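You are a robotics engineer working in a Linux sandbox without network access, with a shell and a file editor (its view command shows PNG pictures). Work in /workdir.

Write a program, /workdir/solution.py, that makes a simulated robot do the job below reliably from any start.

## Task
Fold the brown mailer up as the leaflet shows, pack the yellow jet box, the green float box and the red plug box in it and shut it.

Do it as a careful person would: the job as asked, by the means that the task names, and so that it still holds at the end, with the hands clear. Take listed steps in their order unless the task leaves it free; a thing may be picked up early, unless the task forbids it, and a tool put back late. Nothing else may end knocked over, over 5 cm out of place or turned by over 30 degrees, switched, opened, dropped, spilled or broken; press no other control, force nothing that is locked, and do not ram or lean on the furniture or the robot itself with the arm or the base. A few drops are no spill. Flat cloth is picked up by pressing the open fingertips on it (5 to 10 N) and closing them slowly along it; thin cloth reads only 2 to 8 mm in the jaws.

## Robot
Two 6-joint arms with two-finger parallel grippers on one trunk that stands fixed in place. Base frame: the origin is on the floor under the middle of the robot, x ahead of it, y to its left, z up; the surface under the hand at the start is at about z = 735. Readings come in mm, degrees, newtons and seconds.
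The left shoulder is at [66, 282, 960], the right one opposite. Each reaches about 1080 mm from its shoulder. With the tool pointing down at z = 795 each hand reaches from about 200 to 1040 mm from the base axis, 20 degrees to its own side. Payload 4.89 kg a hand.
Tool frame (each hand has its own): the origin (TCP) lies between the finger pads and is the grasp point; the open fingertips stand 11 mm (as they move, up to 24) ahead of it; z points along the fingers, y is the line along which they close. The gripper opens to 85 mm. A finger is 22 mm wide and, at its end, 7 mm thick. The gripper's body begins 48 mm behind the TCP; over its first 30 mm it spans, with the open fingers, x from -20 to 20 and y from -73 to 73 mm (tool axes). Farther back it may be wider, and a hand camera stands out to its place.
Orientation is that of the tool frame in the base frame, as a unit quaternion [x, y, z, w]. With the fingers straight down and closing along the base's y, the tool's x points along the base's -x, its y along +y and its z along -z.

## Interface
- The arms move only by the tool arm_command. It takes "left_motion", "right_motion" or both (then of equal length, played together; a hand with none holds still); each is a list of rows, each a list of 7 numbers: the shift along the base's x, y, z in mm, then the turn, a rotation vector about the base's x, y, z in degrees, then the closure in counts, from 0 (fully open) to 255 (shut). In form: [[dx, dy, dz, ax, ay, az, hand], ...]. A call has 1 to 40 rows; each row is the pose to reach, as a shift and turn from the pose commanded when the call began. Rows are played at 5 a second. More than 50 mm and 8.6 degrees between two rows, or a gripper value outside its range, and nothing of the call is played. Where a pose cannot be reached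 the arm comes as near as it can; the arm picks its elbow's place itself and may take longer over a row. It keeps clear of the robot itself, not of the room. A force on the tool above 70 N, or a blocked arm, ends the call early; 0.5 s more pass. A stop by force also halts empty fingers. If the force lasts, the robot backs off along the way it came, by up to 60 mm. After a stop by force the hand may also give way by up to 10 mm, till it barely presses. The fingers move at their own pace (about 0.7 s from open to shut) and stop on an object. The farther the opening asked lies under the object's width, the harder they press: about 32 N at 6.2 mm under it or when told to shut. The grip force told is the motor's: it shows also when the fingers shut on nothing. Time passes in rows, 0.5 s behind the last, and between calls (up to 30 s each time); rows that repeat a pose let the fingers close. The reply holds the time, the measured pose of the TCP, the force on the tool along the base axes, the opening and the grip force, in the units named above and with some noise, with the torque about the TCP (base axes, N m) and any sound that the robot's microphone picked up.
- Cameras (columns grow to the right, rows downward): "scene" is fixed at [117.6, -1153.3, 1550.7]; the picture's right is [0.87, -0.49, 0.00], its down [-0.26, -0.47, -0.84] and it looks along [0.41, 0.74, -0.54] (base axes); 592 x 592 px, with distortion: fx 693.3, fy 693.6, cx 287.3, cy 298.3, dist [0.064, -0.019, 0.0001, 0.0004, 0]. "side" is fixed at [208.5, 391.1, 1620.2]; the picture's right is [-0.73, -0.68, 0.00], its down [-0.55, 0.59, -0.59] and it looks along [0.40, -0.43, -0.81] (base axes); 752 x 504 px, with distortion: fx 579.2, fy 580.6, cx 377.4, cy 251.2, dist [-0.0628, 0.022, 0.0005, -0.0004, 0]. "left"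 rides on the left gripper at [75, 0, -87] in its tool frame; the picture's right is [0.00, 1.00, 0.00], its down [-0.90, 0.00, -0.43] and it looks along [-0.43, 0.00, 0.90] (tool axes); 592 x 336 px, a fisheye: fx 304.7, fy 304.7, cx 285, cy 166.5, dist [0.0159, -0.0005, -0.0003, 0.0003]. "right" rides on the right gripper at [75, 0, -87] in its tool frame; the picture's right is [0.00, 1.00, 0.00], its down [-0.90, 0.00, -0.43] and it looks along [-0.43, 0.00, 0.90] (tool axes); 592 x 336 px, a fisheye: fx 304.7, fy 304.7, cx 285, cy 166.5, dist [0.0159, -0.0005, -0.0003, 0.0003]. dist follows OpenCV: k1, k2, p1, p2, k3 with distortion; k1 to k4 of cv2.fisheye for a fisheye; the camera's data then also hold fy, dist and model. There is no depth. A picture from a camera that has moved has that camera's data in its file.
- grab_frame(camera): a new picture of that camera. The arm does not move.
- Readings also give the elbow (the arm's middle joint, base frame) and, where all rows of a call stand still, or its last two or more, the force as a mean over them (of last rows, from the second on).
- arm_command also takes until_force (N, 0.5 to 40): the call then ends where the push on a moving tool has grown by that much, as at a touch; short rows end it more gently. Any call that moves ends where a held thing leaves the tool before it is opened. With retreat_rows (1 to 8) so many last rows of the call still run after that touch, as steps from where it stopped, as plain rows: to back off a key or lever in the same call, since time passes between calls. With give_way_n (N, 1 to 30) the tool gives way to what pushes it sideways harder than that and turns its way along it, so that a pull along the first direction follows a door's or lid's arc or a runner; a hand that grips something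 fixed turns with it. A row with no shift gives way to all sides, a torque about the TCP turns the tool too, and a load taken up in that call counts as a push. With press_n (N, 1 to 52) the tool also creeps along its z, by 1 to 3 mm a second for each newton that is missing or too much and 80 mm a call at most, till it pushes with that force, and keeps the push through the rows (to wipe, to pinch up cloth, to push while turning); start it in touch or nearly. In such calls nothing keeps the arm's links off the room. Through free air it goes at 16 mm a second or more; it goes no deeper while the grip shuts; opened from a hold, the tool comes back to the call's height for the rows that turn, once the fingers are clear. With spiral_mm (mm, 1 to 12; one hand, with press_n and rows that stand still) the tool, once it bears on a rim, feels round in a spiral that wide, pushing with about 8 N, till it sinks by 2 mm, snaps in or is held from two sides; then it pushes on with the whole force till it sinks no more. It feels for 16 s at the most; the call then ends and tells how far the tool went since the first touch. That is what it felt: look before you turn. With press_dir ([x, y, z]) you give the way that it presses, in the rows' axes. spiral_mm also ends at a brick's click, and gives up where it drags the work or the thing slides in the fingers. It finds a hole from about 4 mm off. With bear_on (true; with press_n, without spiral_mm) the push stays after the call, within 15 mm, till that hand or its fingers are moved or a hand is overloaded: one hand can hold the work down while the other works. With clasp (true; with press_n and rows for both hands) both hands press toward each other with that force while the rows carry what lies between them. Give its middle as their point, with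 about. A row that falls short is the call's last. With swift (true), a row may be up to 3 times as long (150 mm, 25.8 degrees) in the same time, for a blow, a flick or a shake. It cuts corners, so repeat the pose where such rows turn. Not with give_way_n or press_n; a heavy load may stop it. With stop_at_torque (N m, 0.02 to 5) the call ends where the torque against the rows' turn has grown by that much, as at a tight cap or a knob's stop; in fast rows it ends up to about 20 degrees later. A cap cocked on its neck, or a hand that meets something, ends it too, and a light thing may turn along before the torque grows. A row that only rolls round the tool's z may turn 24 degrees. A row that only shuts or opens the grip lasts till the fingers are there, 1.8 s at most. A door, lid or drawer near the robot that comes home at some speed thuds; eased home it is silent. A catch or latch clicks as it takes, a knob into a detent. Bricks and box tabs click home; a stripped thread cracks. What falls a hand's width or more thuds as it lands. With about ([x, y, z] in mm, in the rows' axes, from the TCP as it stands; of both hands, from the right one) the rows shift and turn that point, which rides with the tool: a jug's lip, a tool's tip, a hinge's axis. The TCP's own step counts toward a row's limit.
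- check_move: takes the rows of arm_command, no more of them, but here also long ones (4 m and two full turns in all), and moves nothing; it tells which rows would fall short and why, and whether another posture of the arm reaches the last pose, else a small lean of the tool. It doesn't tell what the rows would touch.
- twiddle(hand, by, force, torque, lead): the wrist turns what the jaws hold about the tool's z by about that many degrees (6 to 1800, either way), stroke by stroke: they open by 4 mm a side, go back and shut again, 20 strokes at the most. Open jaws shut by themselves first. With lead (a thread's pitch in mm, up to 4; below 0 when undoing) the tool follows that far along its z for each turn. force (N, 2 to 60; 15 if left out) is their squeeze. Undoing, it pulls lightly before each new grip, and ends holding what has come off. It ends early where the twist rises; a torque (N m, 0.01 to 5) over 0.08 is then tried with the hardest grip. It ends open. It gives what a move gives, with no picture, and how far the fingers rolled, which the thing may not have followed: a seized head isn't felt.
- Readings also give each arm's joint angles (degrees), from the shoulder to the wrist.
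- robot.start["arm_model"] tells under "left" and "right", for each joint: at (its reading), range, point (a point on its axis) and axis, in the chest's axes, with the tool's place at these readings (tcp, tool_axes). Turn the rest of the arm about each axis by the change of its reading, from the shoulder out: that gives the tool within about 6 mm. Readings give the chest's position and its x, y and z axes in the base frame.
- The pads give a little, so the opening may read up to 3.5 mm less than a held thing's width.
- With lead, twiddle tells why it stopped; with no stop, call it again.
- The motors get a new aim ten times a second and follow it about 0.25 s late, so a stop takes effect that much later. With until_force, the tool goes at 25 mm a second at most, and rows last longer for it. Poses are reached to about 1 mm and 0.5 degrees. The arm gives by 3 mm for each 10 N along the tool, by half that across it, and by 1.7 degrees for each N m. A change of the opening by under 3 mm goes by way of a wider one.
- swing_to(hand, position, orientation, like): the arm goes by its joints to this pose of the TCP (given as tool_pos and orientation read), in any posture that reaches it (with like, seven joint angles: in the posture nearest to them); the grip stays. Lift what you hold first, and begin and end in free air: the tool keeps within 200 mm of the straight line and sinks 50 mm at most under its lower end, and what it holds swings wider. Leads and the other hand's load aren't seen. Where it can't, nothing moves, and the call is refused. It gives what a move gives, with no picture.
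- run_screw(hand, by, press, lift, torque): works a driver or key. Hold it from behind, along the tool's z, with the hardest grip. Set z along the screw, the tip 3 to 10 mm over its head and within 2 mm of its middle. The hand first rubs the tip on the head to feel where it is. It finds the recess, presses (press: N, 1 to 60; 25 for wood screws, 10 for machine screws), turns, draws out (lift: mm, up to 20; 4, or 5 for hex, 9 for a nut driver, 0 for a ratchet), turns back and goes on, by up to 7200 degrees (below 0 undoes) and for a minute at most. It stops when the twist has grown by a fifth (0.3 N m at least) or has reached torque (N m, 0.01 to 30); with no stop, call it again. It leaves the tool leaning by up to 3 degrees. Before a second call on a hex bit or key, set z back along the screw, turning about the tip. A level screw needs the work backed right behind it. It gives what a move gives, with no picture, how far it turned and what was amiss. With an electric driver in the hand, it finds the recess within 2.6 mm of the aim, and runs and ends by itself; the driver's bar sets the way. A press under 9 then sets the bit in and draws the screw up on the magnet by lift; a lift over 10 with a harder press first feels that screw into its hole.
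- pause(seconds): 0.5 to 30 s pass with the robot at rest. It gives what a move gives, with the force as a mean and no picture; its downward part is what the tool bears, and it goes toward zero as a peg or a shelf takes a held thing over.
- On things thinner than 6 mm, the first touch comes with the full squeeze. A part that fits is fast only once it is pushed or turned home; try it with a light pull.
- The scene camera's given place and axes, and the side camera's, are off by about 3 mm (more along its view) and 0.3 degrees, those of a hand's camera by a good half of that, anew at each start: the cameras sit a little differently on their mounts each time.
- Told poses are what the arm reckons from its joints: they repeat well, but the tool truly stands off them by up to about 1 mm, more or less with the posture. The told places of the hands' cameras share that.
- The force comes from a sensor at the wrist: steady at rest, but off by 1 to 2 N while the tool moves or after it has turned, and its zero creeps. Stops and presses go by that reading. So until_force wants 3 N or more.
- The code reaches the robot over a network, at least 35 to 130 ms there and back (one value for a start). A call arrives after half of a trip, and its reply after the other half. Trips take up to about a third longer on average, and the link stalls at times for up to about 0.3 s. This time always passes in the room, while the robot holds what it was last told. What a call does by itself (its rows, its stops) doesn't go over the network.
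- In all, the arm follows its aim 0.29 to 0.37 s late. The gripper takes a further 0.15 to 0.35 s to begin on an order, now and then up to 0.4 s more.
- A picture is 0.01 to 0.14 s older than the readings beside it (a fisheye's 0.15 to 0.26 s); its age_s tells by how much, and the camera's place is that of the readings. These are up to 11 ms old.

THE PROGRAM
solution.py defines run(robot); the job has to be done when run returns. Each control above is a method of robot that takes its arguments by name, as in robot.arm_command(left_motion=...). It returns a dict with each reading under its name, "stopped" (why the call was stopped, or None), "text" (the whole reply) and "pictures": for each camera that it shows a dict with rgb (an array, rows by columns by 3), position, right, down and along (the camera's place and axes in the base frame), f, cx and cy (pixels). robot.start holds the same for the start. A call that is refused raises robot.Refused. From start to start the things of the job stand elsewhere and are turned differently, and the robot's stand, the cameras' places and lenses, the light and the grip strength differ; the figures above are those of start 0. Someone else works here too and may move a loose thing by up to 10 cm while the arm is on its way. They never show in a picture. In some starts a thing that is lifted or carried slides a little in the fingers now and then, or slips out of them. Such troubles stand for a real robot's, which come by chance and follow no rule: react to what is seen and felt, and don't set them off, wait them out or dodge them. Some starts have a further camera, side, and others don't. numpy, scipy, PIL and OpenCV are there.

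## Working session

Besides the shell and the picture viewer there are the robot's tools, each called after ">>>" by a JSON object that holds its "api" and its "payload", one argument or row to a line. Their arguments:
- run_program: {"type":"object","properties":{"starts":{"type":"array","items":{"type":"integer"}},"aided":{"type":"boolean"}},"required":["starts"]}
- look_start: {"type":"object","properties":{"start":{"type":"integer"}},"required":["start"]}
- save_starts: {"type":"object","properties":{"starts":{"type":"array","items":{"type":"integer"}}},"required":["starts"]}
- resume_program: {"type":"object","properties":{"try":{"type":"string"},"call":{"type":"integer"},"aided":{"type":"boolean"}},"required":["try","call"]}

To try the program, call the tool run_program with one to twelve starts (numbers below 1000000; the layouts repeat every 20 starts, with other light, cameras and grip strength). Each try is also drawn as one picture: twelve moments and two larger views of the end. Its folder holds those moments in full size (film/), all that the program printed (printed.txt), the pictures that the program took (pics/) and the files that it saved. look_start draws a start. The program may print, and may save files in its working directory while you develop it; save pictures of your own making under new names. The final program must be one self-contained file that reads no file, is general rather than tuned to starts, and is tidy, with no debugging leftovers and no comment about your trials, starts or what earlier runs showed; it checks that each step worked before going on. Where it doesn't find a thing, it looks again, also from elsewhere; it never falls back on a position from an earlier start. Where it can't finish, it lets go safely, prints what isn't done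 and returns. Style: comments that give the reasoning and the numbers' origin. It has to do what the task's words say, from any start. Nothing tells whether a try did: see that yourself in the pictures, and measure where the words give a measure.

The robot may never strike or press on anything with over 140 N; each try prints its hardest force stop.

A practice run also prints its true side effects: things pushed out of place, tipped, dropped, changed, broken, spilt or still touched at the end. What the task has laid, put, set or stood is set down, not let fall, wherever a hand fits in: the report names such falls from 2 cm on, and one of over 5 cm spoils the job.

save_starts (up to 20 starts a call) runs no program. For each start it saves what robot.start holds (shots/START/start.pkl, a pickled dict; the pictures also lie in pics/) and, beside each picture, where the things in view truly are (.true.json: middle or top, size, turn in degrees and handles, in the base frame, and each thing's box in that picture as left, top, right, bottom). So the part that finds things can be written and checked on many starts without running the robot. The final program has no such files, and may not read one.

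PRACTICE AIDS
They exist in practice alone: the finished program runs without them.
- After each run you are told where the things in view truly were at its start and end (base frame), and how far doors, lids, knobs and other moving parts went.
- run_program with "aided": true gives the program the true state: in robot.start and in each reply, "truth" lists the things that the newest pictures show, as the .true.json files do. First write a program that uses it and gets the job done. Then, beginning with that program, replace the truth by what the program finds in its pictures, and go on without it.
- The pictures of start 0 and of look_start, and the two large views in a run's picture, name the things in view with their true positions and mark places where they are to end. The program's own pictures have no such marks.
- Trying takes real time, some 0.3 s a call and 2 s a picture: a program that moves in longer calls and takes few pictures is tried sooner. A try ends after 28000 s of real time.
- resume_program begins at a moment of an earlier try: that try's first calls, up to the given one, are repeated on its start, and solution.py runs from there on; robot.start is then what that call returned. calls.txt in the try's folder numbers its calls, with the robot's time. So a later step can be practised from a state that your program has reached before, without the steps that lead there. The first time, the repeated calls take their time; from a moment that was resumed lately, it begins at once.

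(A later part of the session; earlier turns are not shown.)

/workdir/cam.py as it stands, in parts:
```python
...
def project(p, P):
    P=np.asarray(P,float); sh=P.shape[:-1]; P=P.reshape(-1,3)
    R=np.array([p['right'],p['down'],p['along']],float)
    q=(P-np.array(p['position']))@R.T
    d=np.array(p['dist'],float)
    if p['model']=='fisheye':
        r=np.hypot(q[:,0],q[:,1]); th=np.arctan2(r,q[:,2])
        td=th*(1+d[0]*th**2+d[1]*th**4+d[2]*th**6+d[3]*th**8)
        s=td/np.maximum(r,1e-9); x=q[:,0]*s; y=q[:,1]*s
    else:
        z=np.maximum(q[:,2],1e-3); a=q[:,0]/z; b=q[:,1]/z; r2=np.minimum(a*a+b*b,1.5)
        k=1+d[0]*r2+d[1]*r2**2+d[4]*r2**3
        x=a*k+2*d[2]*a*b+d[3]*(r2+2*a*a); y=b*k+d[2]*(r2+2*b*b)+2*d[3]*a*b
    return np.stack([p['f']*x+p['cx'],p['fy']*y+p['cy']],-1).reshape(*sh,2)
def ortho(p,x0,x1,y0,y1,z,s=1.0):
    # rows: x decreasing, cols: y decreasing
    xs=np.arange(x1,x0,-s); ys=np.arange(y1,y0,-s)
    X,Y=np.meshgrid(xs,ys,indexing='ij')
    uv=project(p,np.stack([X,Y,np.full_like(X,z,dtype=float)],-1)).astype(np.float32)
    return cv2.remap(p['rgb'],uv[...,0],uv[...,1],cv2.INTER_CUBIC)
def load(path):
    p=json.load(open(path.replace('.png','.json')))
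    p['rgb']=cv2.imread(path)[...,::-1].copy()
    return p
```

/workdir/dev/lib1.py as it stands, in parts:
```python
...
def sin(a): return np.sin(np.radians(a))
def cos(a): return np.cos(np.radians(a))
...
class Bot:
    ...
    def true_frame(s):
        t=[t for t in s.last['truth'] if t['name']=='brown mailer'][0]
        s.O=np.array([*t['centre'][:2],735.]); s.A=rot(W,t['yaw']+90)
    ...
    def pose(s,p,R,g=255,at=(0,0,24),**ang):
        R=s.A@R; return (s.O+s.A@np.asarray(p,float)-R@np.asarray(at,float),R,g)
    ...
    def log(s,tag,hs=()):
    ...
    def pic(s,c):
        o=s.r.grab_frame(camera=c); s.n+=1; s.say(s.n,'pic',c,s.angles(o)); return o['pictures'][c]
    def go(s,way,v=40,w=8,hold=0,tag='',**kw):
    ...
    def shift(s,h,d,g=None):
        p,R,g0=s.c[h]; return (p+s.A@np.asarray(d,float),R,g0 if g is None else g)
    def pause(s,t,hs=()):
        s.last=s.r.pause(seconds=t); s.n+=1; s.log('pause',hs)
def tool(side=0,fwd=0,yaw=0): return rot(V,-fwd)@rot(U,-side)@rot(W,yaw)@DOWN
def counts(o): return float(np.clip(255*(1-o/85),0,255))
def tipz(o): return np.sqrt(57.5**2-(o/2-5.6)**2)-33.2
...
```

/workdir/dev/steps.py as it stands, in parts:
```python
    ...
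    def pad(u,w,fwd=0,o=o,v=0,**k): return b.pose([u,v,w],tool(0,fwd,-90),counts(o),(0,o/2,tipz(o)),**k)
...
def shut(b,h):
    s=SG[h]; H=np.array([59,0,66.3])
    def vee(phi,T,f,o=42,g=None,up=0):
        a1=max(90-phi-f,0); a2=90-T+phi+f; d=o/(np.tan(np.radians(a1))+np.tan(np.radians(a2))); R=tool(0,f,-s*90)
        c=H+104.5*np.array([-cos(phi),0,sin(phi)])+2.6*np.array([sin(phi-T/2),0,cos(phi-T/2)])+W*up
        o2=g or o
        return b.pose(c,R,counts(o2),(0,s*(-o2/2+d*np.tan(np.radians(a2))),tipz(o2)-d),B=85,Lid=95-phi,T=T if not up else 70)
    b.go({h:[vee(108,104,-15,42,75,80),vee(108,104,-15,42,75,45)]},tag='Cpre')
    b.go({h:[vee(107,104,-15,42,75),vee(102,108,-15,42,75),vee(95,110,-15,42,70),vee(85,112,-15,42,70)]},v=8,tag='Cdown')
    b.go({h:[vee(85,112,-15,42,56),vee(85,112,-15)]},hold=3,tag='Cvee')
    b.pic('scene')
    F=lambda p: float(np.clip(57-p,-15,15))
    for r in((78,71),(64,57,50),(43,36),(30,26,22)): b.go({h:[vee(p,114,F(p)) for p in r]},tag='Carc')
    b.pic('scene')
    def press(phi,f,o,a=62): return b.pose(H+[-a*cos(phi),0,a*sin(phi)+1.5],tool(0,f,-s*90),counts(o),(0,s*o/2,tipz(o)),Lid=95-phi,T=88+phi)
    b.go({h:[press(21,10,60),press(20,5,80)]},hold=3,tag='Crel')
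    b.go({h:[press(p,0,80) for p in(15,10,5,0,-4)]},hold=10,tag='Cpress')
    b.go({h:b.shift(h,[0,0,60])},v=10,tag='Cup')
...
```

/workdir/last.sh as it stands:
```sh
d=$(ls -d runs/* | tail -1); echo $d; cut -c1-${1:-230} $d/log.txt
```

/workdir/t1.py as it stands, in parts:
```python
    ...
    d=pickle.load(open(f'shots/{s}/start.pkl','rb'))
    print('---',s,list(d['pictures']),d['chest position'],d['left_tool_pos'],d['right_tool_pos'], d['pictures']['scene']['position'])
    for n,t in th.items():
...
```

>>> {"api": "resume_program", "payload": {
  "try": "026_start14",
  "call": 123,
  "aided": true
}}

```text
start 14: the program ran to its end; ended at 421 s after 72 calls; force stops 0; side effects: none; picture: runs/027_start14/film.png
truly, at the start (base frame, mm): brown mailer middle [510.0, 83.0, 736.0], turned -90.0 degrees; yellow jet box middle [510.0, 402.0, 743.0], turned -81.0 degrees; brown mailer inside top [514.0, 83.0, 738.0], turned -90.0 degrees; green float box middle [678.0, 319.0, 747.0], turned -146.0 degrees; red plug box middle [494.0, -287.0, 746.0], turned -45.0 degrees; brown mailer left inner wall middle [509.0, 275.0, 736.0], turned to 0.0 degrees (shut 90.0, open 0.0); brown mailer left wall top middle [509.0, 240.0, 736.0], turned to 0.0 degrees (shut 90.0, open 0.0); brown mailer left outer wall middle [510.0, 204.0, 736.0], turned to -0.0 degrees (shut 90.0, open 0.0); brown mailer left front ear middle [425.0, 192.0, 736.0], turned to -0.0 degrees (shut 90.0, open 0.0); brown mailer left back ear middle [595.0, 192.0, 736.0], turned to 0.0 degrees (shut 90.0, open 0.0); brown mailer left lid wing middle [681.0, 184.0, 736.0], turned to 0.0 degrees (shut 90.0, open 0.0); mailer leaflet middle [747.0, -348.0, 868.0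], turned -91.0 degrees; brown mailer right back ear middle [595.0, -25.0, 736.0], turned to 0.0 degrees (shut 90.0, open 0.0); brown mailer front wall middle [424.0, 83.0, 736.0], turned to -0.0 degrees (shut 90.0, open 0.0); brown mailer right lid wing middle [682.0, -17.0, 736.0], turned to 0.0 degrees (shut 90.0, open 0.0); brown mailer back wall middle [597.0, 83.0, 736.0], turned to -0.0 degrees (shut 90.0, open 0.0)
truly, at the end (base frame, mm): brown mailer middle [522.0, 81.0, 736.0], turned -91.0 degrees; yellow jet box middle [524.0, 100.0, 746.0], turned 0.0 degrees; brown mailer inside top [526.0, 81.0, 738.0], turned -91.0 degrees; green float box middle [524.0, 100.0, 767.0], turned 179.0 degrees; red plug box middle [525.0, 50.0, 749.0], turned -1.0 degrees; brown mailer tuck flap middle [478.0, 82.0, 884.0], turned to -6.5 degrees (shut 90.0, open 0.0); brown mailer left lid wing middle [528.0, 158.0, 814.0], turned to 90.4 degrees (shut 90.0, open 0.0); brown mailer lid middle [541.0, 81.0, 833.0], turned to 58.9 degrees (shut 90.0, open 0.0); brown mailer left wall top middle [523.0, 167.0, 802.0], turned to 90.4 degrees (shut 90.0, open 0.0); brown mailer front wall middle [468.0, 82.0, 769.0], turned to 89.9 degrees (shut 90.0, open 0.0); brown mailer left outer wall middle [523.0, 170.0, 769.0], turned to 89.6 degrees (shut 90.0, open 0.0); brown mailer left inner wall middle [523.0, 163.0, 770.0], turned to 89.0 degrees (shut 90.0, open 0.0); brown mailer right lid wing middle [526.0, 4.0, 814.0], turned to 90.3 degrees (shut 90.0, open 0.0); brown mailer left back ear middle [557.0, 166.0, 770.0], turned to 89.4 degrees (shut 90.0, open 0.0); brown mailer right wall top middle [521.0, -4.0, 802.0], turned to 83.1 degrees (shut 90.0, open 0.0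); brown mailer right front ear middle [491.0, -3.0, 768.0], turned to 89.5 degrees (shut 90.0, open 0.0)
truly, parts that move: brown mailer left inner wall turns from 90 (shut) to 0 (open) degrees: 0 at the start, 0 to 100.4 on the way, 89 at the end; brown mailer left wall top turns from 90 (shut) to 0 (open) degrees: 0 at the start, 0 to 98 on the way, 90.4 at the end; brown mailer left outer wall turns from 90 (shut) to 0 (open) degrees: -0 at the start, -0 to 90.4 on the way, 89.6 at the end; brown mailer left front ear turns from 90 (shut) to 0 (open) degrees: -0 at the start, -0 to 89.7 on the way, 89.5 at the end; brown mailer left back ear turns from 90 (shut) to 0 (open) degrees: 0 at the start, 0 to 91 on the way, 89.4 at the end; brown mailer left lid wing turns from 90 (shut) to 0 (open) degrees: 0 at the start, -0.1 to 159.7 on the way, 90.4 at the end; brown mailer right back ear turns from 90 (shut) to 0 (open) degrees: 0 at the start, 0 to 89.5 on the way, 89.4 at the end; brown mailer front wall turns from 90 (shut) to 0 (open) degrees: -0 at the start, -0 to 90.1 on the way, 89.9 at the end
```

```bash
cd /workdir; sh last.sh 220
```

```text
runs/027_start14
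124 ff t=264.5/74 | r tip[-54.2,-45.8,41.4] e[-0.2,-0.8,-0.6] F[-2.3,3.9,-0.5] o2.9 F=90 Lbe=89 Lfe=90 Li=86 Lo=90 Lt=93 Rbe=89 Ri=96 Ro=90 Rt=84 [([515,83,737],-91,0)]
125 ff t=265.8/76 | r tip[-53.5,-45.0,41.4] e[0.5,-0.1,-0.6] F[-2.6,3.2,-0.8] o30.0  [([516,84,736],-91,0)]
126 ff t=266.9/77 | r tip[-54.0,-45.3,91.7] e[0.0,-0.3,-0.3] F[-2.7,3.1,-0.1] o30.0 
127 tr t=270.0/80 | l tip[-0.1,220.1,120.0] e[-0.2,0.2,0.0] F[0.2,0.4,0.0] o84.7 | r tip[-29.7,-220.3,119.9] e[0.2,-0.4,-0.1] F[-0.3,0.3,0.0] o85.2 
128 pick t=272.9/83 | r tip[-15.5,-371.6,5.7] e[0.2,-0.3,-0.3] F[0.2,-1.3,0.8] o50.4 B=86 T=11
129 grip t=274.4/85 | r tip[-15.6,-371.6,5.8] e[0.1,-0.3,-0.2] F[0.8,-1.5,1.1] o22.1 
130 carry t=279.7/93 | r tip[3.1,-26.8,8.8] e[0.2,0.3,0.3] F[-0.1,-0.2,1.0] o22.1 
131 let t=281.5/95 | r tip[3.0,-26.8,8.8] e[0.1,0.2,0.3] F[-0.3,-0.4,0.6] o28.1 
132 out t=284.4/98 | r tip[-40.3,-220.5,109.3] e[-0.3,-0.5,-0.7] F[-0.6,0.2,-0.1] o28.1 
133 pick t=288.3/102 | l tip[-11.3,317.2,2.0] e[0.2,-0.7,0.2] F[1.9,-1.6,1.4] o72.7 
134 grip t=290.4/105 | l tip[-11.2,317.2,2.2] e[0.3,-0.7,0.4] F[1.9,-1.8,0.6] o43.9 
135 carry t=296.5/114 | l tip[3.0,16.9,5.1] e[0.0,-0.0,0.8] F[-1.1,0.6,3.3] o43.9  [([516,82,736],-91,0)]
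136 let t=298.1/117 | l tip[3.0,16.7,4.2] e[0.0,-0.2,-0.1] F[0.0,0.2,1.2] o50.9 
137 out t=301.2/120 | l tip[-39.9,220.0,107.6] e[0.1,0.1,-0.2] F[0.1,0.3,0.2] o50.9 
138 pick t=303.9/123 | l tip[157.9,237.1,5.0] e[0.1,-0.7,0.1] F[-1.1,0.9,0.1] o78.0 
139 grip t=306.0/126 | l tip[157.9,237.5,5.3] e[0.1,-0.3,0.4] F[-0.8,1.0,0.3] o48.7 
140 carry t=311.0/134 | l tip[3.5,16.7,25.2] e[0.5,-0.3,0.8] F[0.4,0.2,2.7] o48.7 
141 let t=312.5/136 | l tip[3.7,16.8,24.2] e[0.7,-0.2,-0.2] F[0.1,0.2,1.2] o56.4 
142 out t=315.4/139 | l tip[-39.8,219.9,107.3] e[0.2,0.0,0.4] F[0.0,0.0,0.2] o56.4 
143 lh t=319.9/143 | l tip[63.8,-0.6,163.8] e[-0.2,-0.5,-0.2] F[2.0,-1.8,1.0] o85.2 
144 lh t=322.0/147 | l tip[64.2,-0.6,163.8] e[0.2,-0.5,-0.2] F[2.0,-1.8,0.8] o3.1 T=4 [([515,82,736],-91,0)]
145 tr t=323.7/151 | r tip[30.6,-190.8,200.4] e[0.6,-0.7,0.4] F[-1.0,0.7,-0.5] o84.7 Lid=1
146 pic right  [([515,82,737],-91,0)]
147 Rwpre t=325.7/158 | r tip[91.9,-119.6,121.4] e[0.4,-0.3,-0.6] F[-0.7,0.1,-0.8] o0.0  [([516,82,737],-91,0)]
148 Rw t=327.2/162 | r tip[40.4,-117.1,122.3] e[-0.1,-1.0,0.3] F[1.4,-0.2,-1.1] o0.0 Rw=40 [([515,83,737],-92,0)]
149 Rw t=329.1/167 | r tip[22.9,-55.7,122.1] e[-0.6,-0.3,0.2] F[-1.9,-0.6,-0.2] o0.0 Rw=130 [([516,83,737],-91,0)]
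150 Rw t=333.4/176 | r tip[38.5,-40.9,122.1] e[0.1,-0.6,0.1] F[-2.5,0.3,0.3] o0.0 Rw=160 T=3 [([516,82,737],-91,0)]
151 Rwrel t=335.3/181 | r tip[26.5,-127.2,130.7] e[-0.7,0.0,0.7] F[-0.9,1.3,-1.1] o0.0 Lid=2 Rw=90 [([517,82,737],-91,0)]
152 tr t=337.0/186 | r tip[0.0,-190.3,150.0] e[0.1,-0.4,-0.1] F[-0.7,0.6,-0.8] o85.2 
153 pic right 
154 lf t=338.7/191 | l tip[64.2,-0.2,163.9] e[0.1,-0.3,-0.1] F[2.3,-1.9,0.4] o60.0 T=4 [([517,82,736],-91,0)]
155 lf t=341.0/193 | l tip[43.8,169.2,248.7] e[-0.3,-0.8,-0.3] F[2.1,-1.9,0.3] o60.0 
156 lh t=345.7/197 | r tip[64.1,-0.1,164.5] e[0.0,0.0,0.5] F[-2.8,2.6,0.0] o85.2 
157 lh t=347.8/200 | r tip[64.1,-0.5,164.4] e[0.0,-0.4,0.4] F[-2.4,2.6,0.1] o3.1 T=3 [([517,82,737],-91,0)]
158 tr t=350.9/207 | l tip[30.5,189.8,200.2] e[0.5,-0.3,0.2] F[0.9,2.9,0.0] o85.2 
159 pic left 
160 Lwpre t=353.4/215 | l tip[91.7,119.0,122.2] e[0.2,-0.3,0.2] F[0.7,4.2,-0.4] o0.0  [([518,82,737],-91,0)]
161 Lw t=354.9/219 | l tip[40.3,115.9,122.1] e[-0.1,-0.2,0.1] F[3.3,4.3,-0.3] o0.0 Lw=42 [([516,81,737],-90,0)]
162 Lw t=356.9/227 | l tip[23.5,55.2,122.3] e[0.1,-0.2,0.4] F[0.0,2.9,-1.7] o0.0 Lw=131 [([516,82,737],-91,0)]
163 Lw t=361.2/237 | l tip[38.7,40.4,122.2] e[0.2,-0.0,0.3] F[-0.8,1.3,-1.0] o0.0 Lw=160 [([517,82,737],-91,0)]
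164 Lwrel t=363.1/243 | l tip[27.6,126.7,131.1] e[0.4,-0.5,1.0] F[1.0,3.1,-0.1] o0.0 Lw=90
165 tr t=364.8/248 | l tip[-0.3,189.8,150.1] e[-0.2,-0.2,0.1] F[0.9,2.5,-0.5] o85.2  [([517,82,736],-91,0)]
166 pic left 
167 tr t=367.8/256 | l tip[-5.3,110.2,125.0] e[0.7,0.2,-0.1] F[2.4,-0.6,0.1] o55.2  [([518,82,737],-91,0)]
168 ridge t=370.1/262 | l tip[-4.9,92.0,60.7] e[1.0,-0.4,7.5] F[-0.0,-4.0,20.6] o56.4 
169 Tpre t=371.4/265 | r tip[61.3,-0.4,164.8] e[-0.9,-0.3,0.8] F[-2.0,2.4,-0.6] o30.0 T=4 [([518,82,737],-91,1)]
170 Tpre t=372.4/267 | r tip[62.8,-0.0,203.7] e[0.0,-0.1,0.1] F[-2.4,2.2,-0.6] o30.0  [([518,82,737],-91,0)]
171 Tpinch t=373.9/270 | r tip[62.3,-0.1,204.1] e[-0.4,-0.0,0.5] F[-2.7,2.7,-1.1] o2.9 T=6
172 Tfold t=379.2/285 | r tip[110.0,-1.0,144.9] e[-0.5,-1.2,2.8] F[-3.2,0.4,4.9] o3.1 B=84 Lid=-44 T=120 [([519,82,736],-91,0)]
173 Tback t=380.9/290 | r tip[58.2,-0.4,186.1] e[-0.2,-0.3,0.8] F[-2.0,0.7,1.5] o3.1 Lid=-9 T=71 [([519,83,737],-91,0)]
174 Topen t=382.4/294 | r tip[57.7,-0.6,185.9] e[-0.6,-0.6,0.7] F[-2.7,2.4,1.0] o40.1 Lid=-17 T=67 [([519,83,736],-91,0)]
175 Toff t=383.5/296 | r tip[2.0,-0.4,222.2] e[-0.1,-0.4,0.5] F[-2.3,2.5,0.2] o40.1 
176 pic left 
177 pause t=384.8/300 
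178 Cpre t=387.6/306 | r tip[84.6,0.2,197.2] e[-0.1,0.2,0.8] F[-1.5,2.8,-0.5] o74.9 
179 Cdown t=390.8/314 | r tip[44.9,-0.4,137.1] e[-0.2,-0.3,0.3] F[-0.6,2.1,-1.4] o70.1 Lid=-10
180 Cvee t=393.1/319 | r tip[36.3,-2.0,145.0] e[2.7,-1.8,-1.1] F[5.5,2.0,-5.0] o59.5 B=91 Lid=-9 T=58 [([515,81,738],-92,1)]
181 pic scene 
182 Carc t=394.3/324 | r tip[22.8,-2.9,143.5] e[4.6,-2.9,9.2] F[5.7,-7.6,14.6] o62.4 Lid=-0 T=51 [([515,81,736],-92,0)]
183 Carc t=395.6/328 | r tip[-0.8,-1.8,129.4] e[2.6,-1.8,14.2] F[-3.3,-6.4,24.9] o61.9 Lid=20 T=53
184 Carc t=396.8/332 | r tip[-12.1,-0.7,113.6] e[-0.2,-0.8,14.3] F[-7.5,-4.4,25.7] o66.7 B=88 Lid=36 T=51
185 Carc t=398.1/336 | r tip[-20.6,0.3,97.6] e[-4.0,0.1,13.7] F[-19.4,-5.6,27.3] o73.2 Li=88 Lid=56 Lt=92 T=30 [([520,82,737],-91,0)]
186 pic scene 
187 Crel t=400.0/341 | r tip[-39.3,0.3,77.5] e[-1.4,0.3,3.1] F[-5.7,0.4,5.1] o82.1 Lid=74 Rfe=90 T=-5 [([521,82,736],-91,0)]
188 Cpress(left) t=402.6/348 | r tip[-44.0,-0.2,54.4] e[0.0,0.0,0.0] F[-4.3,3.2,3.3] o80.4 Lid=97 T=-44
189 Cpress t=406.2/356 | r tip[-42.8,0.1,52.3] e[-0.1,0.1,-0.0] F[-4.9,2.2,2.4] o80.9 Lbe=91 Li=89 Lid=98 Lo=90 Lt=90 T=-46 [([522,82,736],-91,0)]
190 Cup(left) t=407.4/359 | r tip[-43.9,0.1,59.8] e[0.0,0.0,0.0] F[-3.0,4.8,2.2] o80.4 Lbe=90 Lid=92 T=-38 [([522,81,736],-91,0)]
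191 Cup t=409.3/364 | r tip[-43.0,-0.4,111.8] e[-0.3,-0.4,-0.5] F[-1.8,2.4,-1.1] o79.9 B=84 Lid=59 T=-6
192 end t=410.4/365 | l tip[-6.6,111.7,111.7] e[0.3,-0.1,-1.4] F[2.2,-1.2,-0.5] o70.8 Lo=90
193 pause t=421.0/374 
194 pic left 
195 pic scene 
```

```bash
cd /workdir
python3 - <<'E'
s=open('dev/steps.py').read()
i=s.index("    def vee(phi"); j=s.index("    def press(phi")
s=s[:i]+'''    def vee(phi,T,o=38,up=0):
        f=float(np.clip(57-phi,-18,22)); a1=max(90-phi-f,0); a2=90-T+phi+f
        r=32 if a2>60 else min(32,o*cos(a1)/sin(a1+a2)-2)
        c=H+104.5*np.array([-cos(phi),0,sin(phi)])+r*np.array([-cos(phi-T),0,sin(phi-T)])+(1.5+up)*np.array([sin(phi-T),0,cos(phi-T)])
        return b.pose(c,tool(0,f,-s*90),counts(o),(0,-s*o/2,tipz(o)),B=85,Lid=95-phi,T=T)
    b.go({h:[vee(112,67,56,55),vee(112,67,56,25)]},tag='Cpre')
    b.go({h:[vee(112,67,56,4),vee(111,80,56),vee(109,92,56),vee(106,104,56)]},v=8,tag='Cdown')
    b.go({h:[vee(100,108,50),vee(97,108,50),vee(94,110,44),vee(91,110,44),vee(88,112),vee(85,112)]},tag='Cvee')
    b.pic('scene')
    for r in((78,71),(64,57,50),(43,36),(30,26,22)): b.go({h:[vee(p,114) for p in r]},tag='Carc')
    b.pic('scene')
'''+s[j:]
s=s.replace("[press(21,10,60),press(20,5,80)]","[press(21,18,48),press(20,14,58),press(19,9,69),press(18,5,80)]").replace("f,o,a=62","f,o,a=66")
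open('dev/steps.py','w').write(s)
E
cat > dev/e10.py <<'E'
RESUME=('027_start14',177)
def run(robot):
    b=Bot(robot); b.pic(L); b.pause(.5); b.true_frame()
    b.go({Rt:b.shift(Rt,[15,0,15])},tag='tr')
    shut(b,Rt)
    b.go({L:b.shift(L,[0,20,60],counts(70))},tag='end')
    b.pause(10); b.pic(L); b.pause(30); b.pic('scene')
E
cat dev/lib1.py dev/steps.py dev/e10.py > solution.py
```

```text
(no output)
```

>>> {"api": "resume_program", "payload": {
  "try": "027_start14",
  "call": 177,
  "aided": true
}}

```text
start 14: the program ran to its end; ended at 452 s after 20 calls; force stops 0; side effects: none; picture: runs/028_start14/film.png
truly, at the start (base frame, mm): brown mailer middle [510.0, 83.0, 736.0], turned -90.0 degrees; yellow jet box middle [510.0, 402.0, 743.0], turned -81.0 degrees; brown mailer inside top [514.0, 83.0, 738.0], turned -90.0 degrees; green float box middle [678.0, 319.0, 747.0], turned -146.0 degrees; red plug box middle [494.0, -287.0, 746.0], turned -45.0 degrees; brown mailer left inner wall middle [509.0, 275.0, 736.0], turned to 0.0 degrees (shut 90.0, open 0.0); brown mailer left wall top middle [509.0, 240.0, 736.0], turned to 0.0 degrees (shut 90.0, open 0.0); brown mailer left outer wall middle [510.0, 204.0, 736.0], turned to -0.0 degrees (shut 90.0, open 0.0); brown mailer left front ear middle [425.0, 192.0, 736.0], turned to -0.0 degrees (shut 90.0, open 0.0); brown mailer left back ear middle [595.0, 192.0, 736.0], turned to 0.0 degrees (shut 90.0, open 0.0); brown mailer left lid wing middle [681.0, 184.0, 736.0], turned to 0.0 degrees (shut 90.0, open 0.0); mailer leaflet middle [747.0, -348.0, 868.0], turned -91.0 degrees; brown mailer right back ear middle [595.0, -25.0, 736.0], turned to 0.0 degrees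 (shut 90.0, open 0.0); brown mailer front wall middle [424.0, 83.0, 736.0], turned to -0.0 degrees (shut 90.0, open 0.0); brown mailer right lid wing middle [682.0, -17.0, 736.0], turned to 0.0 degrees (shut 90.0, open 0.0); brown mailer back wall middle [597.0, 83.0, 736.0], turned to -0.0 degrees (shut 90.0, open 0.0)
truly, at the end (base frame, mm): brown mailer middle [519.0, 82.0, 736.0], turned -90.0 degrees; yellow jet box middle [521.0, 98.0, 746.0], turned -1.0 degrees; green float box middle [521.0, 99.0, 767.0], turned 180.0 degrees; brown mailer left wall top middle [519.0, 167.0, 801.0], turned to 93.0 degrees (shut 90.0, open 0.0); brown mailer lid middle [519.0, 82.0, 799.0], turned to 91.3 degrees (shut 90.0, open 0.0); brown mailer front wall middle [464.0, 83.0, 769.0], turned to 89.2 degrees (shut 90.0, open 0.0); brown mailer tuck flap middle [467.0, 83.0, 768.0], turned to 88.3 degrees (shut 90.0, open 0.0); brown mailer left lid wing middle [521.0, 159.0, 775.0], turned to 90.5 degrees (shut 90.0, open 0.0); brown mailer left outer wall middle [519.0, 171.0, 769.0], turned to 89.6 degrees (shut 90.0, open 0.0); brown mailer left inner wall middle [519.0, 164.0, 769.0], turned to 86.4 degrees (shut 90.0, open 0.0); brown mailer right wall top middle [518.0, -3.0, 802.0], turned to 83.2 degrees (shut 90.0, open 0.0); brown mailer right lid wing middle [519.0, 5.0, 775.0], turned to 89.9 degrees (shut 90.0, open 0.0); brown mailer right inner wall middle [518.0, 1.0, 770.0], turned to 96.1 degrees (shut 90.0, open 0.0); brown mailer right outer wall middle [518.0, -6.0, 769.0], turned to 89.6 degrees (shut 90.0, open 0.0); brown mailer back wall middle [572.0, 82.0, 769.0], turned to 91.2 degrees (shut 90.0, open 0.0)
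truly, parts that move: brown mailer left inner wall turns from 90 (shut) to 0 (open) degrees: 0 at the start, 0 to 86.4 on the way, 86.4 at the end; brown mailer left wall top turns from 90 (shut) to 0 (open) degrees: 0 at the start, 0 to 93.1 on the way, 93 at the end; brown mailer left outer wall turns from 90 (shut) to 0 (open) degrees: -0 at the start, -0 to 89.9 on the way, 89.6 at the end; brown mailer left front ear turns from 90 (shut) to 0 (open) degrees: -0 at the start, -0 to 89.5 on the way, 89.5 at the end; brown mailer left back ear turns from 90 (shut) to 0 (open) degrees: 0 at the start, 0 to 89.5 on the way, 89.5 at the end; brown mailer left lid wing turns from 90 (shut) to 0 (open) degrees: 0 at the start, -0.1 to 159.9 on the way, 90.5 at the end; brown mailer right back ear turns from 90 (shut) to 0 (open) degrees: 0 at the start, 0 to 0 on the way, 0 at the end; brown mailer front wall turns from 90 (shut) to 0 (open) degrees: -0 at the start, -0 to 90 on the way, 89.2 at the end
```

```bash
cd /workdir; sh last.sh 220
```

```text
runs/028_start14
178 pic left B=85 F=90 Lbe=90 Lfe=90 Li=86 Lid=-17 Lo=90 Lt=93 Lw=90 Rw=90 T=67 [([519,82,736],-90,0)]
179 pause t=386.9/226 
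180 tr t=387.8/228 | r tip[16.0,-0.0,237.3] e[-0.3,-0.0,0.5] F[-3.3,3.2,0.8] o40.1 
181 Cpre t=390.7/236 | r tip[119.8,-0.7,192.7] e[0.1,-0.7,0.8] F[-1.5,2.2,-0.7] o55.9 
182 Cdown t=393.3/242 | r tip[81.5,-0.2,157.6] e[0.3,-0.2,0.9] F[-1.7,2.6,1.5] o55.9 Lid=-10 T=101
183 Cvee t=395.2/246 | r tip[38.2,0.4,150.8] e[-0.1,0.3,0.7] F[-2.0,1.7,1.4] o38.4 Lid=9 T=107
184 pic scene 
185 Carc t=396.4/249 | r tip[19.1,-0.3,140.4] e[0.3,-0.2,1.9] F[-1.5,2.6,2.8] o39.1 B=85 Lid=21 T=109
186 Carc t=397.9/253 | r tip[-5.4,-0.1,120.5] e[-0.8,-0.1,1.2] F[-2.1,3.9,2.2] o38.9 Lid=38 Rt=83 T=114
187 Carc t=399.0/255 | r tip[-15.5,0.1,104.6] e[0.1,0.1,2.2] F[-4.2,2.8,3.6] o38.9 Lid=50 T=116
188 Carc t=401.4/260 | r tip[-19.9,0.2,87.0] e[0.2,0.2,2.5] F[-3.4,2.9,4.3] o36.7 Lid=65 T=122
189 pic scene B=89
190 Crel t=403.6/266 | r tip[-42.6,-0.3,74.1] e[0.0,-0.2,0.5] F[-0.0,2.0,2.8] o81.1 Lid=67 Rfe=90 T=105
191 Cpress t=407.3/272 | r tip[-47.2,-0.3,53.1] e[-0.6,-0.3,1.0] F[-2.6,3.6,3.0] o81.1 Lid=91 T=88
192 Cup t=409.2/276 | r tip[-47.3,0.1,112.4] e[-0.6,0.1,0.3] F[-2.1,2.3,-1.3] o80.9 B=91
193 end t=410.4/278 | l tip[-5.6,112.4,113.1] e[-0.2,-0.4,0.0] F[2.2,-1.1,-0.3] o70.8 
194 pause t=421.0/285 
195 pic left Ri=96
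196 pause t=451.7/310 
197 pic scene Ro=90
```

View /workdir/runs/028_start14/film.png

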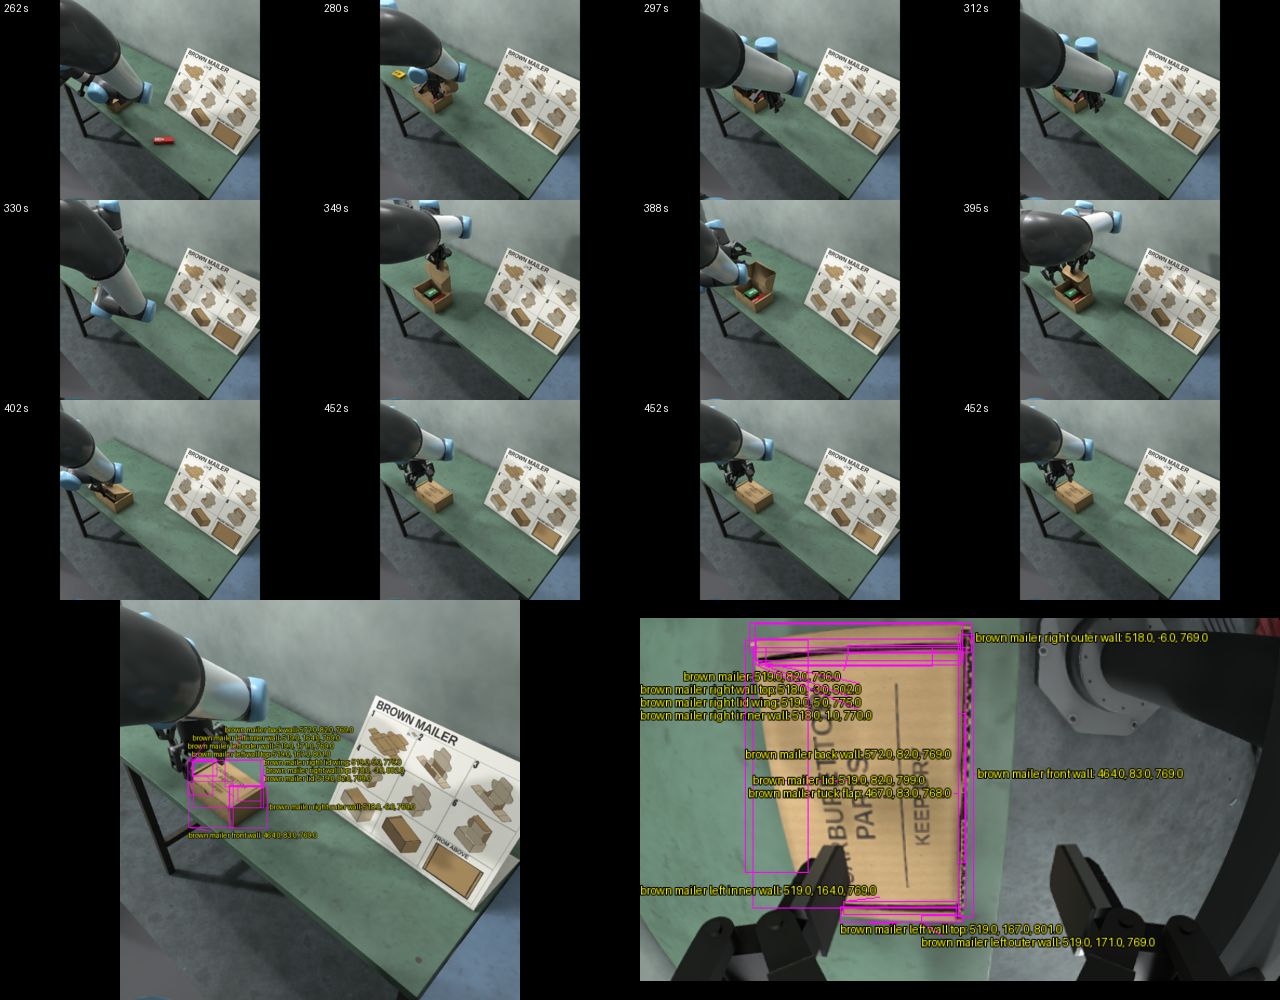

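```bash
cd /workdir
cp dev/steps.py dev/steps_v1.py; python3 - <<'E'
import json,glob,pickle
for k in range(20):
    T={}
    for f in glob.glob(f'shots/{k}/pics/*.true.json'):
        d=json.load(open(f))
        for t in (d if isinstance(d,list) else d.get('things',d)): T[t['name']]=t
    s=pickle.load(open(f'shots/{k}/start.pkl','rb'))
    g=lambda n:(f"{T[n]['centre'][0]:.0f},{T[n]['centre'][1]:.0f},{T[n]['yaw']:.0f}" if n in T else '?')
    print(k,'M',g('brown mailer'),'Y',g('yellow jet box'),'G',g('green float box'),'R',g('red plug box'),'Lf',g('mailer leaflet'),[round(x) for x in s['left_tool_pos']],[round(x) for x in s['right_tool_pos']],'side' in s['pictures'],[n for n in T if 'mailer' not in n and 'box' not in n])
E
```

```text
0 M 636,-62,-79 Y 610,318,139 G 765,219,-18 R 721,-391,62 Lf 903,-438,-84 [692, 316, 997] [638, -275, 967] True []
1 M 734,43,-101 Y 776,414,51 G 585,207,27 R 745,-287,130 Lf ? [611, 360, 992] [584, -176, 997] True []
2 M 700,43,-98 Y 862,292,70 G 699,459,-29 R 716,-252,12 Lf ? [557, 308, 1030] [536, -166, 1041] True []
3 M 539,-72,-78 Y 602,192,32 G 760,122,25 R 495,-365,-92 Lf 806,-440,-91 [619, 154, 1046] [578, -294, 1058] True []
4 M 562,-25,-94 Y 810,238,-166 G 646,343,105 R 647,-239,112 Lf ? [618, 258, 1000] [546, -131, 1032] True []
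5 M 621,161,-134 Y 486,317,-45 G 640,396,-118 R 552,-269,122 Lf 741,-347,-89 [544, 474, 985] [552, -94, 1066] True []
6 M 528,-129,-84 Y 597,257,-41 G 685,160,-88 R 443,-527,-32 Lf 735,-465,-85 [593, 159, 981] [678, -387, 1004] True []
7 M 640,-17,141 Y 795,95,-68 G 558,214,-175 R 554,-410,-62 Lf 833,-444,-88 [533, 175, 1032] [675, -360, 1013] True []
8 M 612,-107,-86 Y 626,184,-65 G 832,306,103 R 571,-453,82 Lf 853,-481,-93 [681, 300, 974] [681, -432, 1063] True []
9 M 748,52,130 Y 554,302,82 G 672,425,-128 R 562,-338,147 Lf ? [553, 322, 1018] [548, -116, 1043] True []
10 M 555,-82,-70 Y 544,219,162 G 644,203,26 R 492,-338,139 Lf 836,-442,-87 [540, 151, 984] [668, -356, 990] True []
11 M 597,108,-62 Y 618,336,-170 G 745,469,38 R 660,-151,-10 Lf ? [528, 473, 1014] [559, -44, 1074] True []
12 M 545,-15,-69 Y 498,269,94 G 780,346,125 R 582,-302,124 Lf 796,-423,-83 [544, 343, 1042] [616, -226, 994] True []
13 M 701,120,-88 Y 756,440,-6 G 600,438,171 R 612,-331,-159 Lf 856,-329,-90 [464, 374, 1025] [550, -110, 983] True []
14 M 510,83,-90 Y 510,402,-81 G 678,319,-146 R 494,-287,-45 Lf 747,-348,-91 [505, 313, 967] [649, -144, 1046] True []
15 M 600,39,-88 Y 500,207,-21 G 718,289,-166 R 567,-466,-22 Lf ? [559, 314, 1048] [623, -209, 1022] True []
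16 M 649,125,-82 Y 675,502,157 G 550,420,-153 R 565,-117,-165 Lf ? [608, 508, 968] [560, -11, 993] True []
17 M 527,-133,-97 Y 543,240,-85 G 723,82,163 R 620,-371,-126 Lf 817,-474,-94 [588, 162, 1059] [582, -306, 988] True []
18 M 550,-152,-76 Y 514,236,-92 G 727,135,-3 R 524,-465,140 Lf 795,-492,-89 [549, 116, 1043] [685, -374, 1025] True []
19 M 644,-53,-87 Y 722,230,161 G 859,140,47 R 689,-352,159 Lf 925,-431,-90 [531, 179, 1067] [620, -325, 1012] True []
```

```bash
cd /workdir; cat > tr.py <<'E'
import json,glob,pickle,numpy as np
def truth(k):
    T={}
    for f in glob.glob(f'shots/{k}/pics/*.true.json'):
        d=json.load(open(f))
        for t in (d if isinstance(d,list) else d.get('things',d)): T[t['name']]=t
    return T
def start(k): return pickle.load(open(f'shots/{k}/start.pkl','rb'))
E
python3 - <<'E'
from tr import *; from cam import *
ims=[]
for k in range(20):
    s=start(k); ims.append(cv2.resize(np.hstack([s['pictures'][c]['rgb'][::-1,::-1] for c in('left','right')]),None,fx=.42,fy=.42,interpolation=cv2.INTER_AREA))
    cv2.putText(ims[-1],str(k),(3,14),0,.5,(255,255,0))
print(set(i.shape for i in ims), s['pictures']['left'].keys())
H=max(i.shape[0] for i in ims);W=max(i.shape[1] for i in ims)
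ims=[np.pad(i,((0,H-i.shape[0]),(0,W-i.shape[1]+4),(0,0))) for i in ims]+[np.zeros((H,W+4,3),np.uint8)]
cv2.imwrite('v/a.png',np.vstack([np.hstack(ims[i:i+3]) for i in range(0,21,3)])[...,::-1])
for k in (0,5,9,13): 
    p=start(k)['pictures']['left']; s=start(k)
    from scipy.spatial.transform import Rotation as Rot
    R=Rot.from_quat(s['left_orientation']).as_matrix()
    print(k,p['f'],p['cx'],p['cy'],p['model'],(R.T@(np.array(p['position'])-s['left_tool_pos'])).round(1),(R.T@p['along']).round(2),s['chest position'])
E
ls runs/027_start14/pics | head; nproc; free -g | head -2
```

```text
{(141, 497, 3)} dict_keys(['position', 'right', 'down', 'along', 'f', 'cx', 'cy', 'fy', 'dist', 'model', 'age_s', 'rgb'])
0 304.7 285.0 166.5 fisheye [ 75.3  -0.9 -88.7] [-0.43 -0.    0.9 ] [-0.1, 0.1, 960.1]
5 304.7 285.0 166.5 fisheye [ 74.3   0.2 -88.4] [-0.43  0.    0.9 ] [-0.0, -0.1, 959.9]
9 304.7 285.0 166.5 fisheye [ 74.8  -0.7 -88.3] [-0.43  0.    0.9 ] [0.1, 0.2, 959.8]
13 304.7 285.0 166.5 fisheye [ 75.5   0.8 -88.9] [-0.43  0.    0.9 ] [0.1, 0.1, 959.9]
190_right.json
190_right.png
198_right.json
198_right.png
204_left.json
204_left.png
212_left.json
212_left.png
223_left.json
223_left.png
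2
               total        used        free      shared  buff/cache   available
Mem:               3           0           3           0           0           3
```

View /workdir/v/a.png

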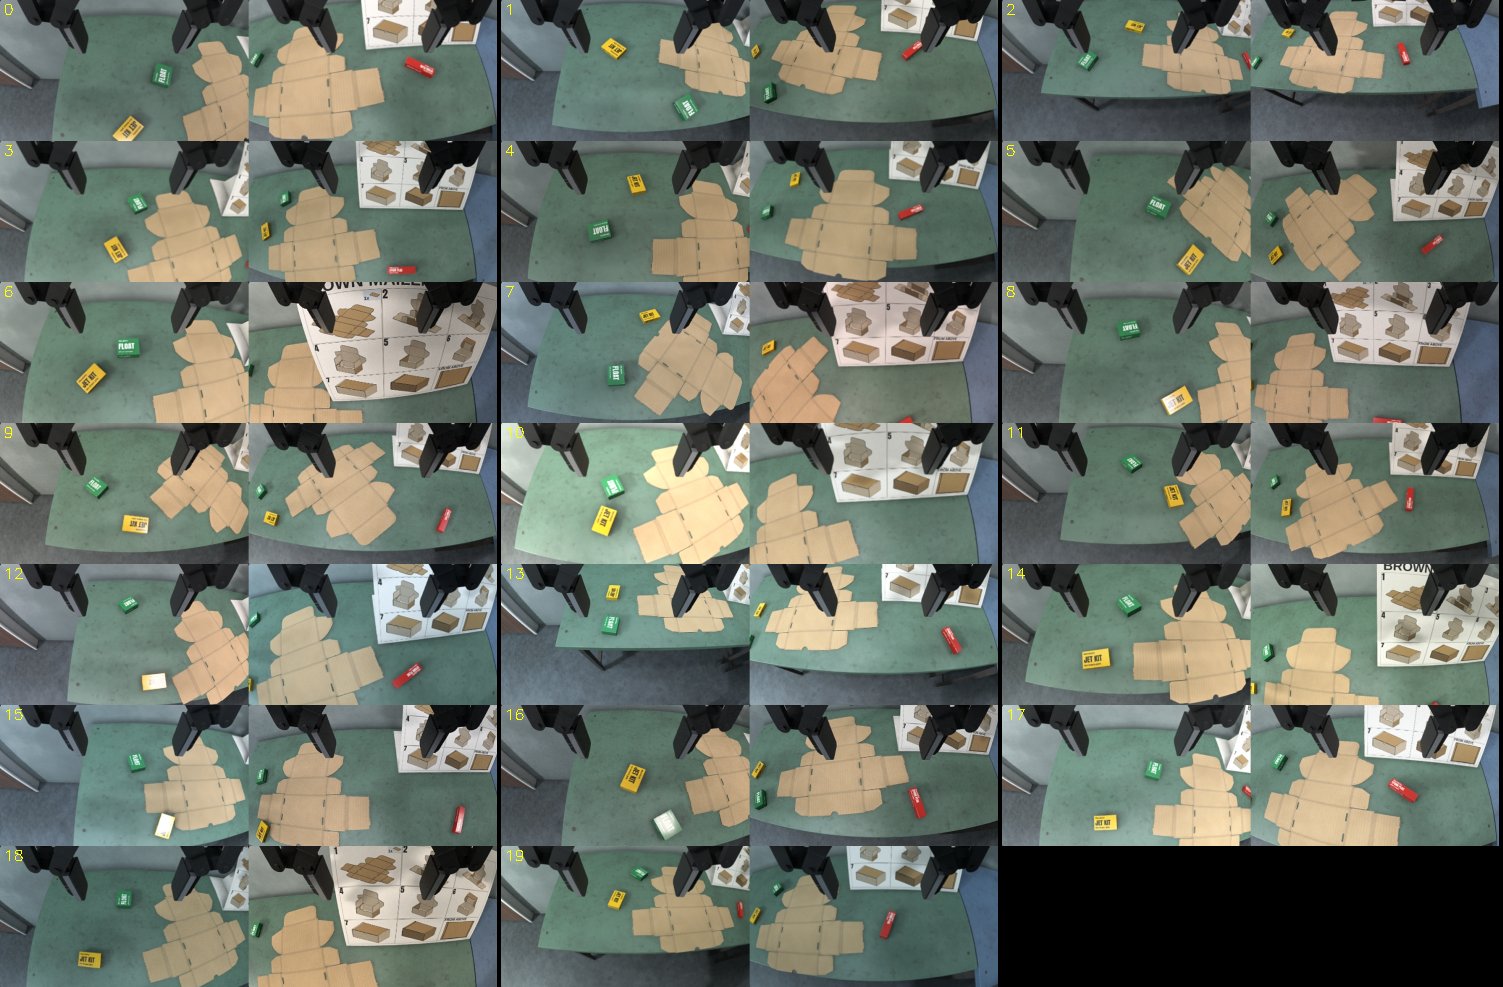

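```bash
cd /workdir; python3 - <<'E'
from tr import *; from cam import *
def rz(a): a=np.radians(a); return np.array([[np.cos(a),-np.sin(a),0],[np.sin(a),np.cos(a),0],[0,0,1]])
out={}
for k in range(20):
    s=start(k); T=truth(k)
    for c,p in s['pictures'].items():
        im=np.log(cv2.GaussianBlur(p['rgb'].astype(np.float32),(0,0),.8)+4); F=np.dstack([im[...,0]-im[...,1],im[...,2]-im[...,1],im[...,1]])
        def samp(t,pts):
            uv=project(p,np.array(pts)@rz(t['yaw']).T+t['centre']).round().astype(int); ok=(uv>=0).all(1)&(uv[:,0]<F.shape[1])&(uv[:,1]<F.shape[0])
            f=F[uv[ok,1],uv[ok,0]]; f=f[f[:,2]+np.maximum(f[:,0],0)>4]
            return np.median(f,0) if len(f)>.5*len(pts) else None
        g=np.mgrid[-1:1:9j,-1:1:9j].reshape(2,-1).T
        card=samp(T['brown mailer'],np.c_[g*[80,100],np.ones(81)])
        tab=samp(T['brown mailer'],[[sx*(170+20*a),sy*(90+20*b),-1] for a,b in g for sx,sy in((1,1),(-1,1))])
        if card is None or tab is None or c in('scene','side'): continue
        out.setdefault('tab',[]).append(tab); out.setdefault('cardabs',[]).append(card); out.setdefault('card',[]).append(card-tab)
        for n in('yellow jet box','green float box','red plug box'):
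            t=T[n]; x=samp(t,np.c_[g*np.array(t['size'][:2])*.42,np.full(81,t['size'][2]/2)])
            if x is not None: out.setdefault(n,[]).append(x-tab)
for n,v in out.items(): print(n,len(v),np.percentile(v,[0,10,50,90,100],axis=0).T.round(2).tolist())
# table extents and leaflet: ortho mosaics
ims=[]
for k in(14,6,9,13):
    s=start(k); T=truth(k)
    o=np.hstack([ortho(s['pictures']['left'],300,1100,0,850,735,4),ortho(s['pictures']['right'],300,1100,-850,0,735,4)])
    if 'mailer leaflet' in T:
        t=T['mailer leaflet']; print(t); q=np.array([[a*210,b*96.5,0] for a,b in((1,1),(1,-1),(-1,-1),(-1,1))])@rz(t['yaw']).T+t['centre']
        cv2.polylines(o,[np.stack([(850-q[:,1])/4,(1100-q[:,0])/4],1).astype(np.int32)],True,(255,0,255))
    ims.append(o)
p=start(0)['pictures']['side']; t=truth(0)['mailer leaflet']; im=p['rgb'].copy()
for d in(0,60,120,193):
    for z in(-132.5,132.5):
        uv=project(p,np.array([-210,-96.5+d,z])@rz(t['yaw']).T+t['centre']); cv2.circle(im,tuple(uv.round().astype(int)),2,(255,0,0),-1)
cv2.imwrite('v/a.png',np.hstack([np.vstack([np.hstack(ims[:2]),np.hstack(ims[2:])]),cv2.resize(im[:200,280:480],None,fx=2,fy=2)])[...,::-1])
E
```

```text
tab 35 [[-0.31, -0.29, -0.22, -0.19, -0.15], [-0.14, -0.14, -0.1, -0.08, -0.03], [4.67, 4.72, 4.84, 4.98, 5.16]]
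cardabs 35 [[0.06, 0.09, 0.14, 0.17, 0.18], [-0.29, -0.26, -0.23, -0.2, -0.17], [4.96, 5.05, 5.14, 5.29, 5.45]]
card 35 [[0.29, 0.34, 0.36, 0.38, 0.39], [-0.16, -0.14, -0.12, -0.11, -0.1], [0.24, 0.28, 0.32, 0.37, 0.39]]
green float box 32 [[-0.43, -0.41, -0.33, -0.18, 0.19], [-0.27, -0.23, -0.19, -0.12, 0.06], [0.05, 0.11, 0.19, 0.26, 0.72]]
red plug box 17 [[0.55, 0.87, 1.0, 1.25, 1.36], [0.0, 0.01, 0.03, 0.08, 0.1], [-0.8, -0.7, -0.43, -0.26, 0.28]]
yellow jet box 29 [[0.21, 0.32, 0.39, 0.41, 0.42], [-1.15, -1.06, -0.83, -0.53, 0.06], [0.19, 0.27, 0.37, 0.48, 0.62]]
{'name': 'mailer leaflet', 'centre': [747.0, -348.0, 868.0], 'size': [420.0, 193.0, 265.0], 'yaw': -91.0, 'tilt': 0, 'foot_top_z': [735.0, 1000.0], 'box': [-67, 194, 103, 441]}
{'name': 'mailer leaflet', 'centre': [735.0, -465.0, 868.0], 'size': [420.0, 193.0, 265.0], 'yaw': -85.0, 'tilt': 0, 'foot_top_z': [735.0, 1000.0], 'box': [-67, 133, 76, 354]}
{'name': 'mailer leaflet', 'centre': [856.0, -329.0, 868.0], 'size': [420.0, 193.0, 265.0], 'yaw': -90.0, 'tilt': 0, 'foot_top_z': [735.0, 1000.0], 'box': [-65, 222, 103, 418]}
```

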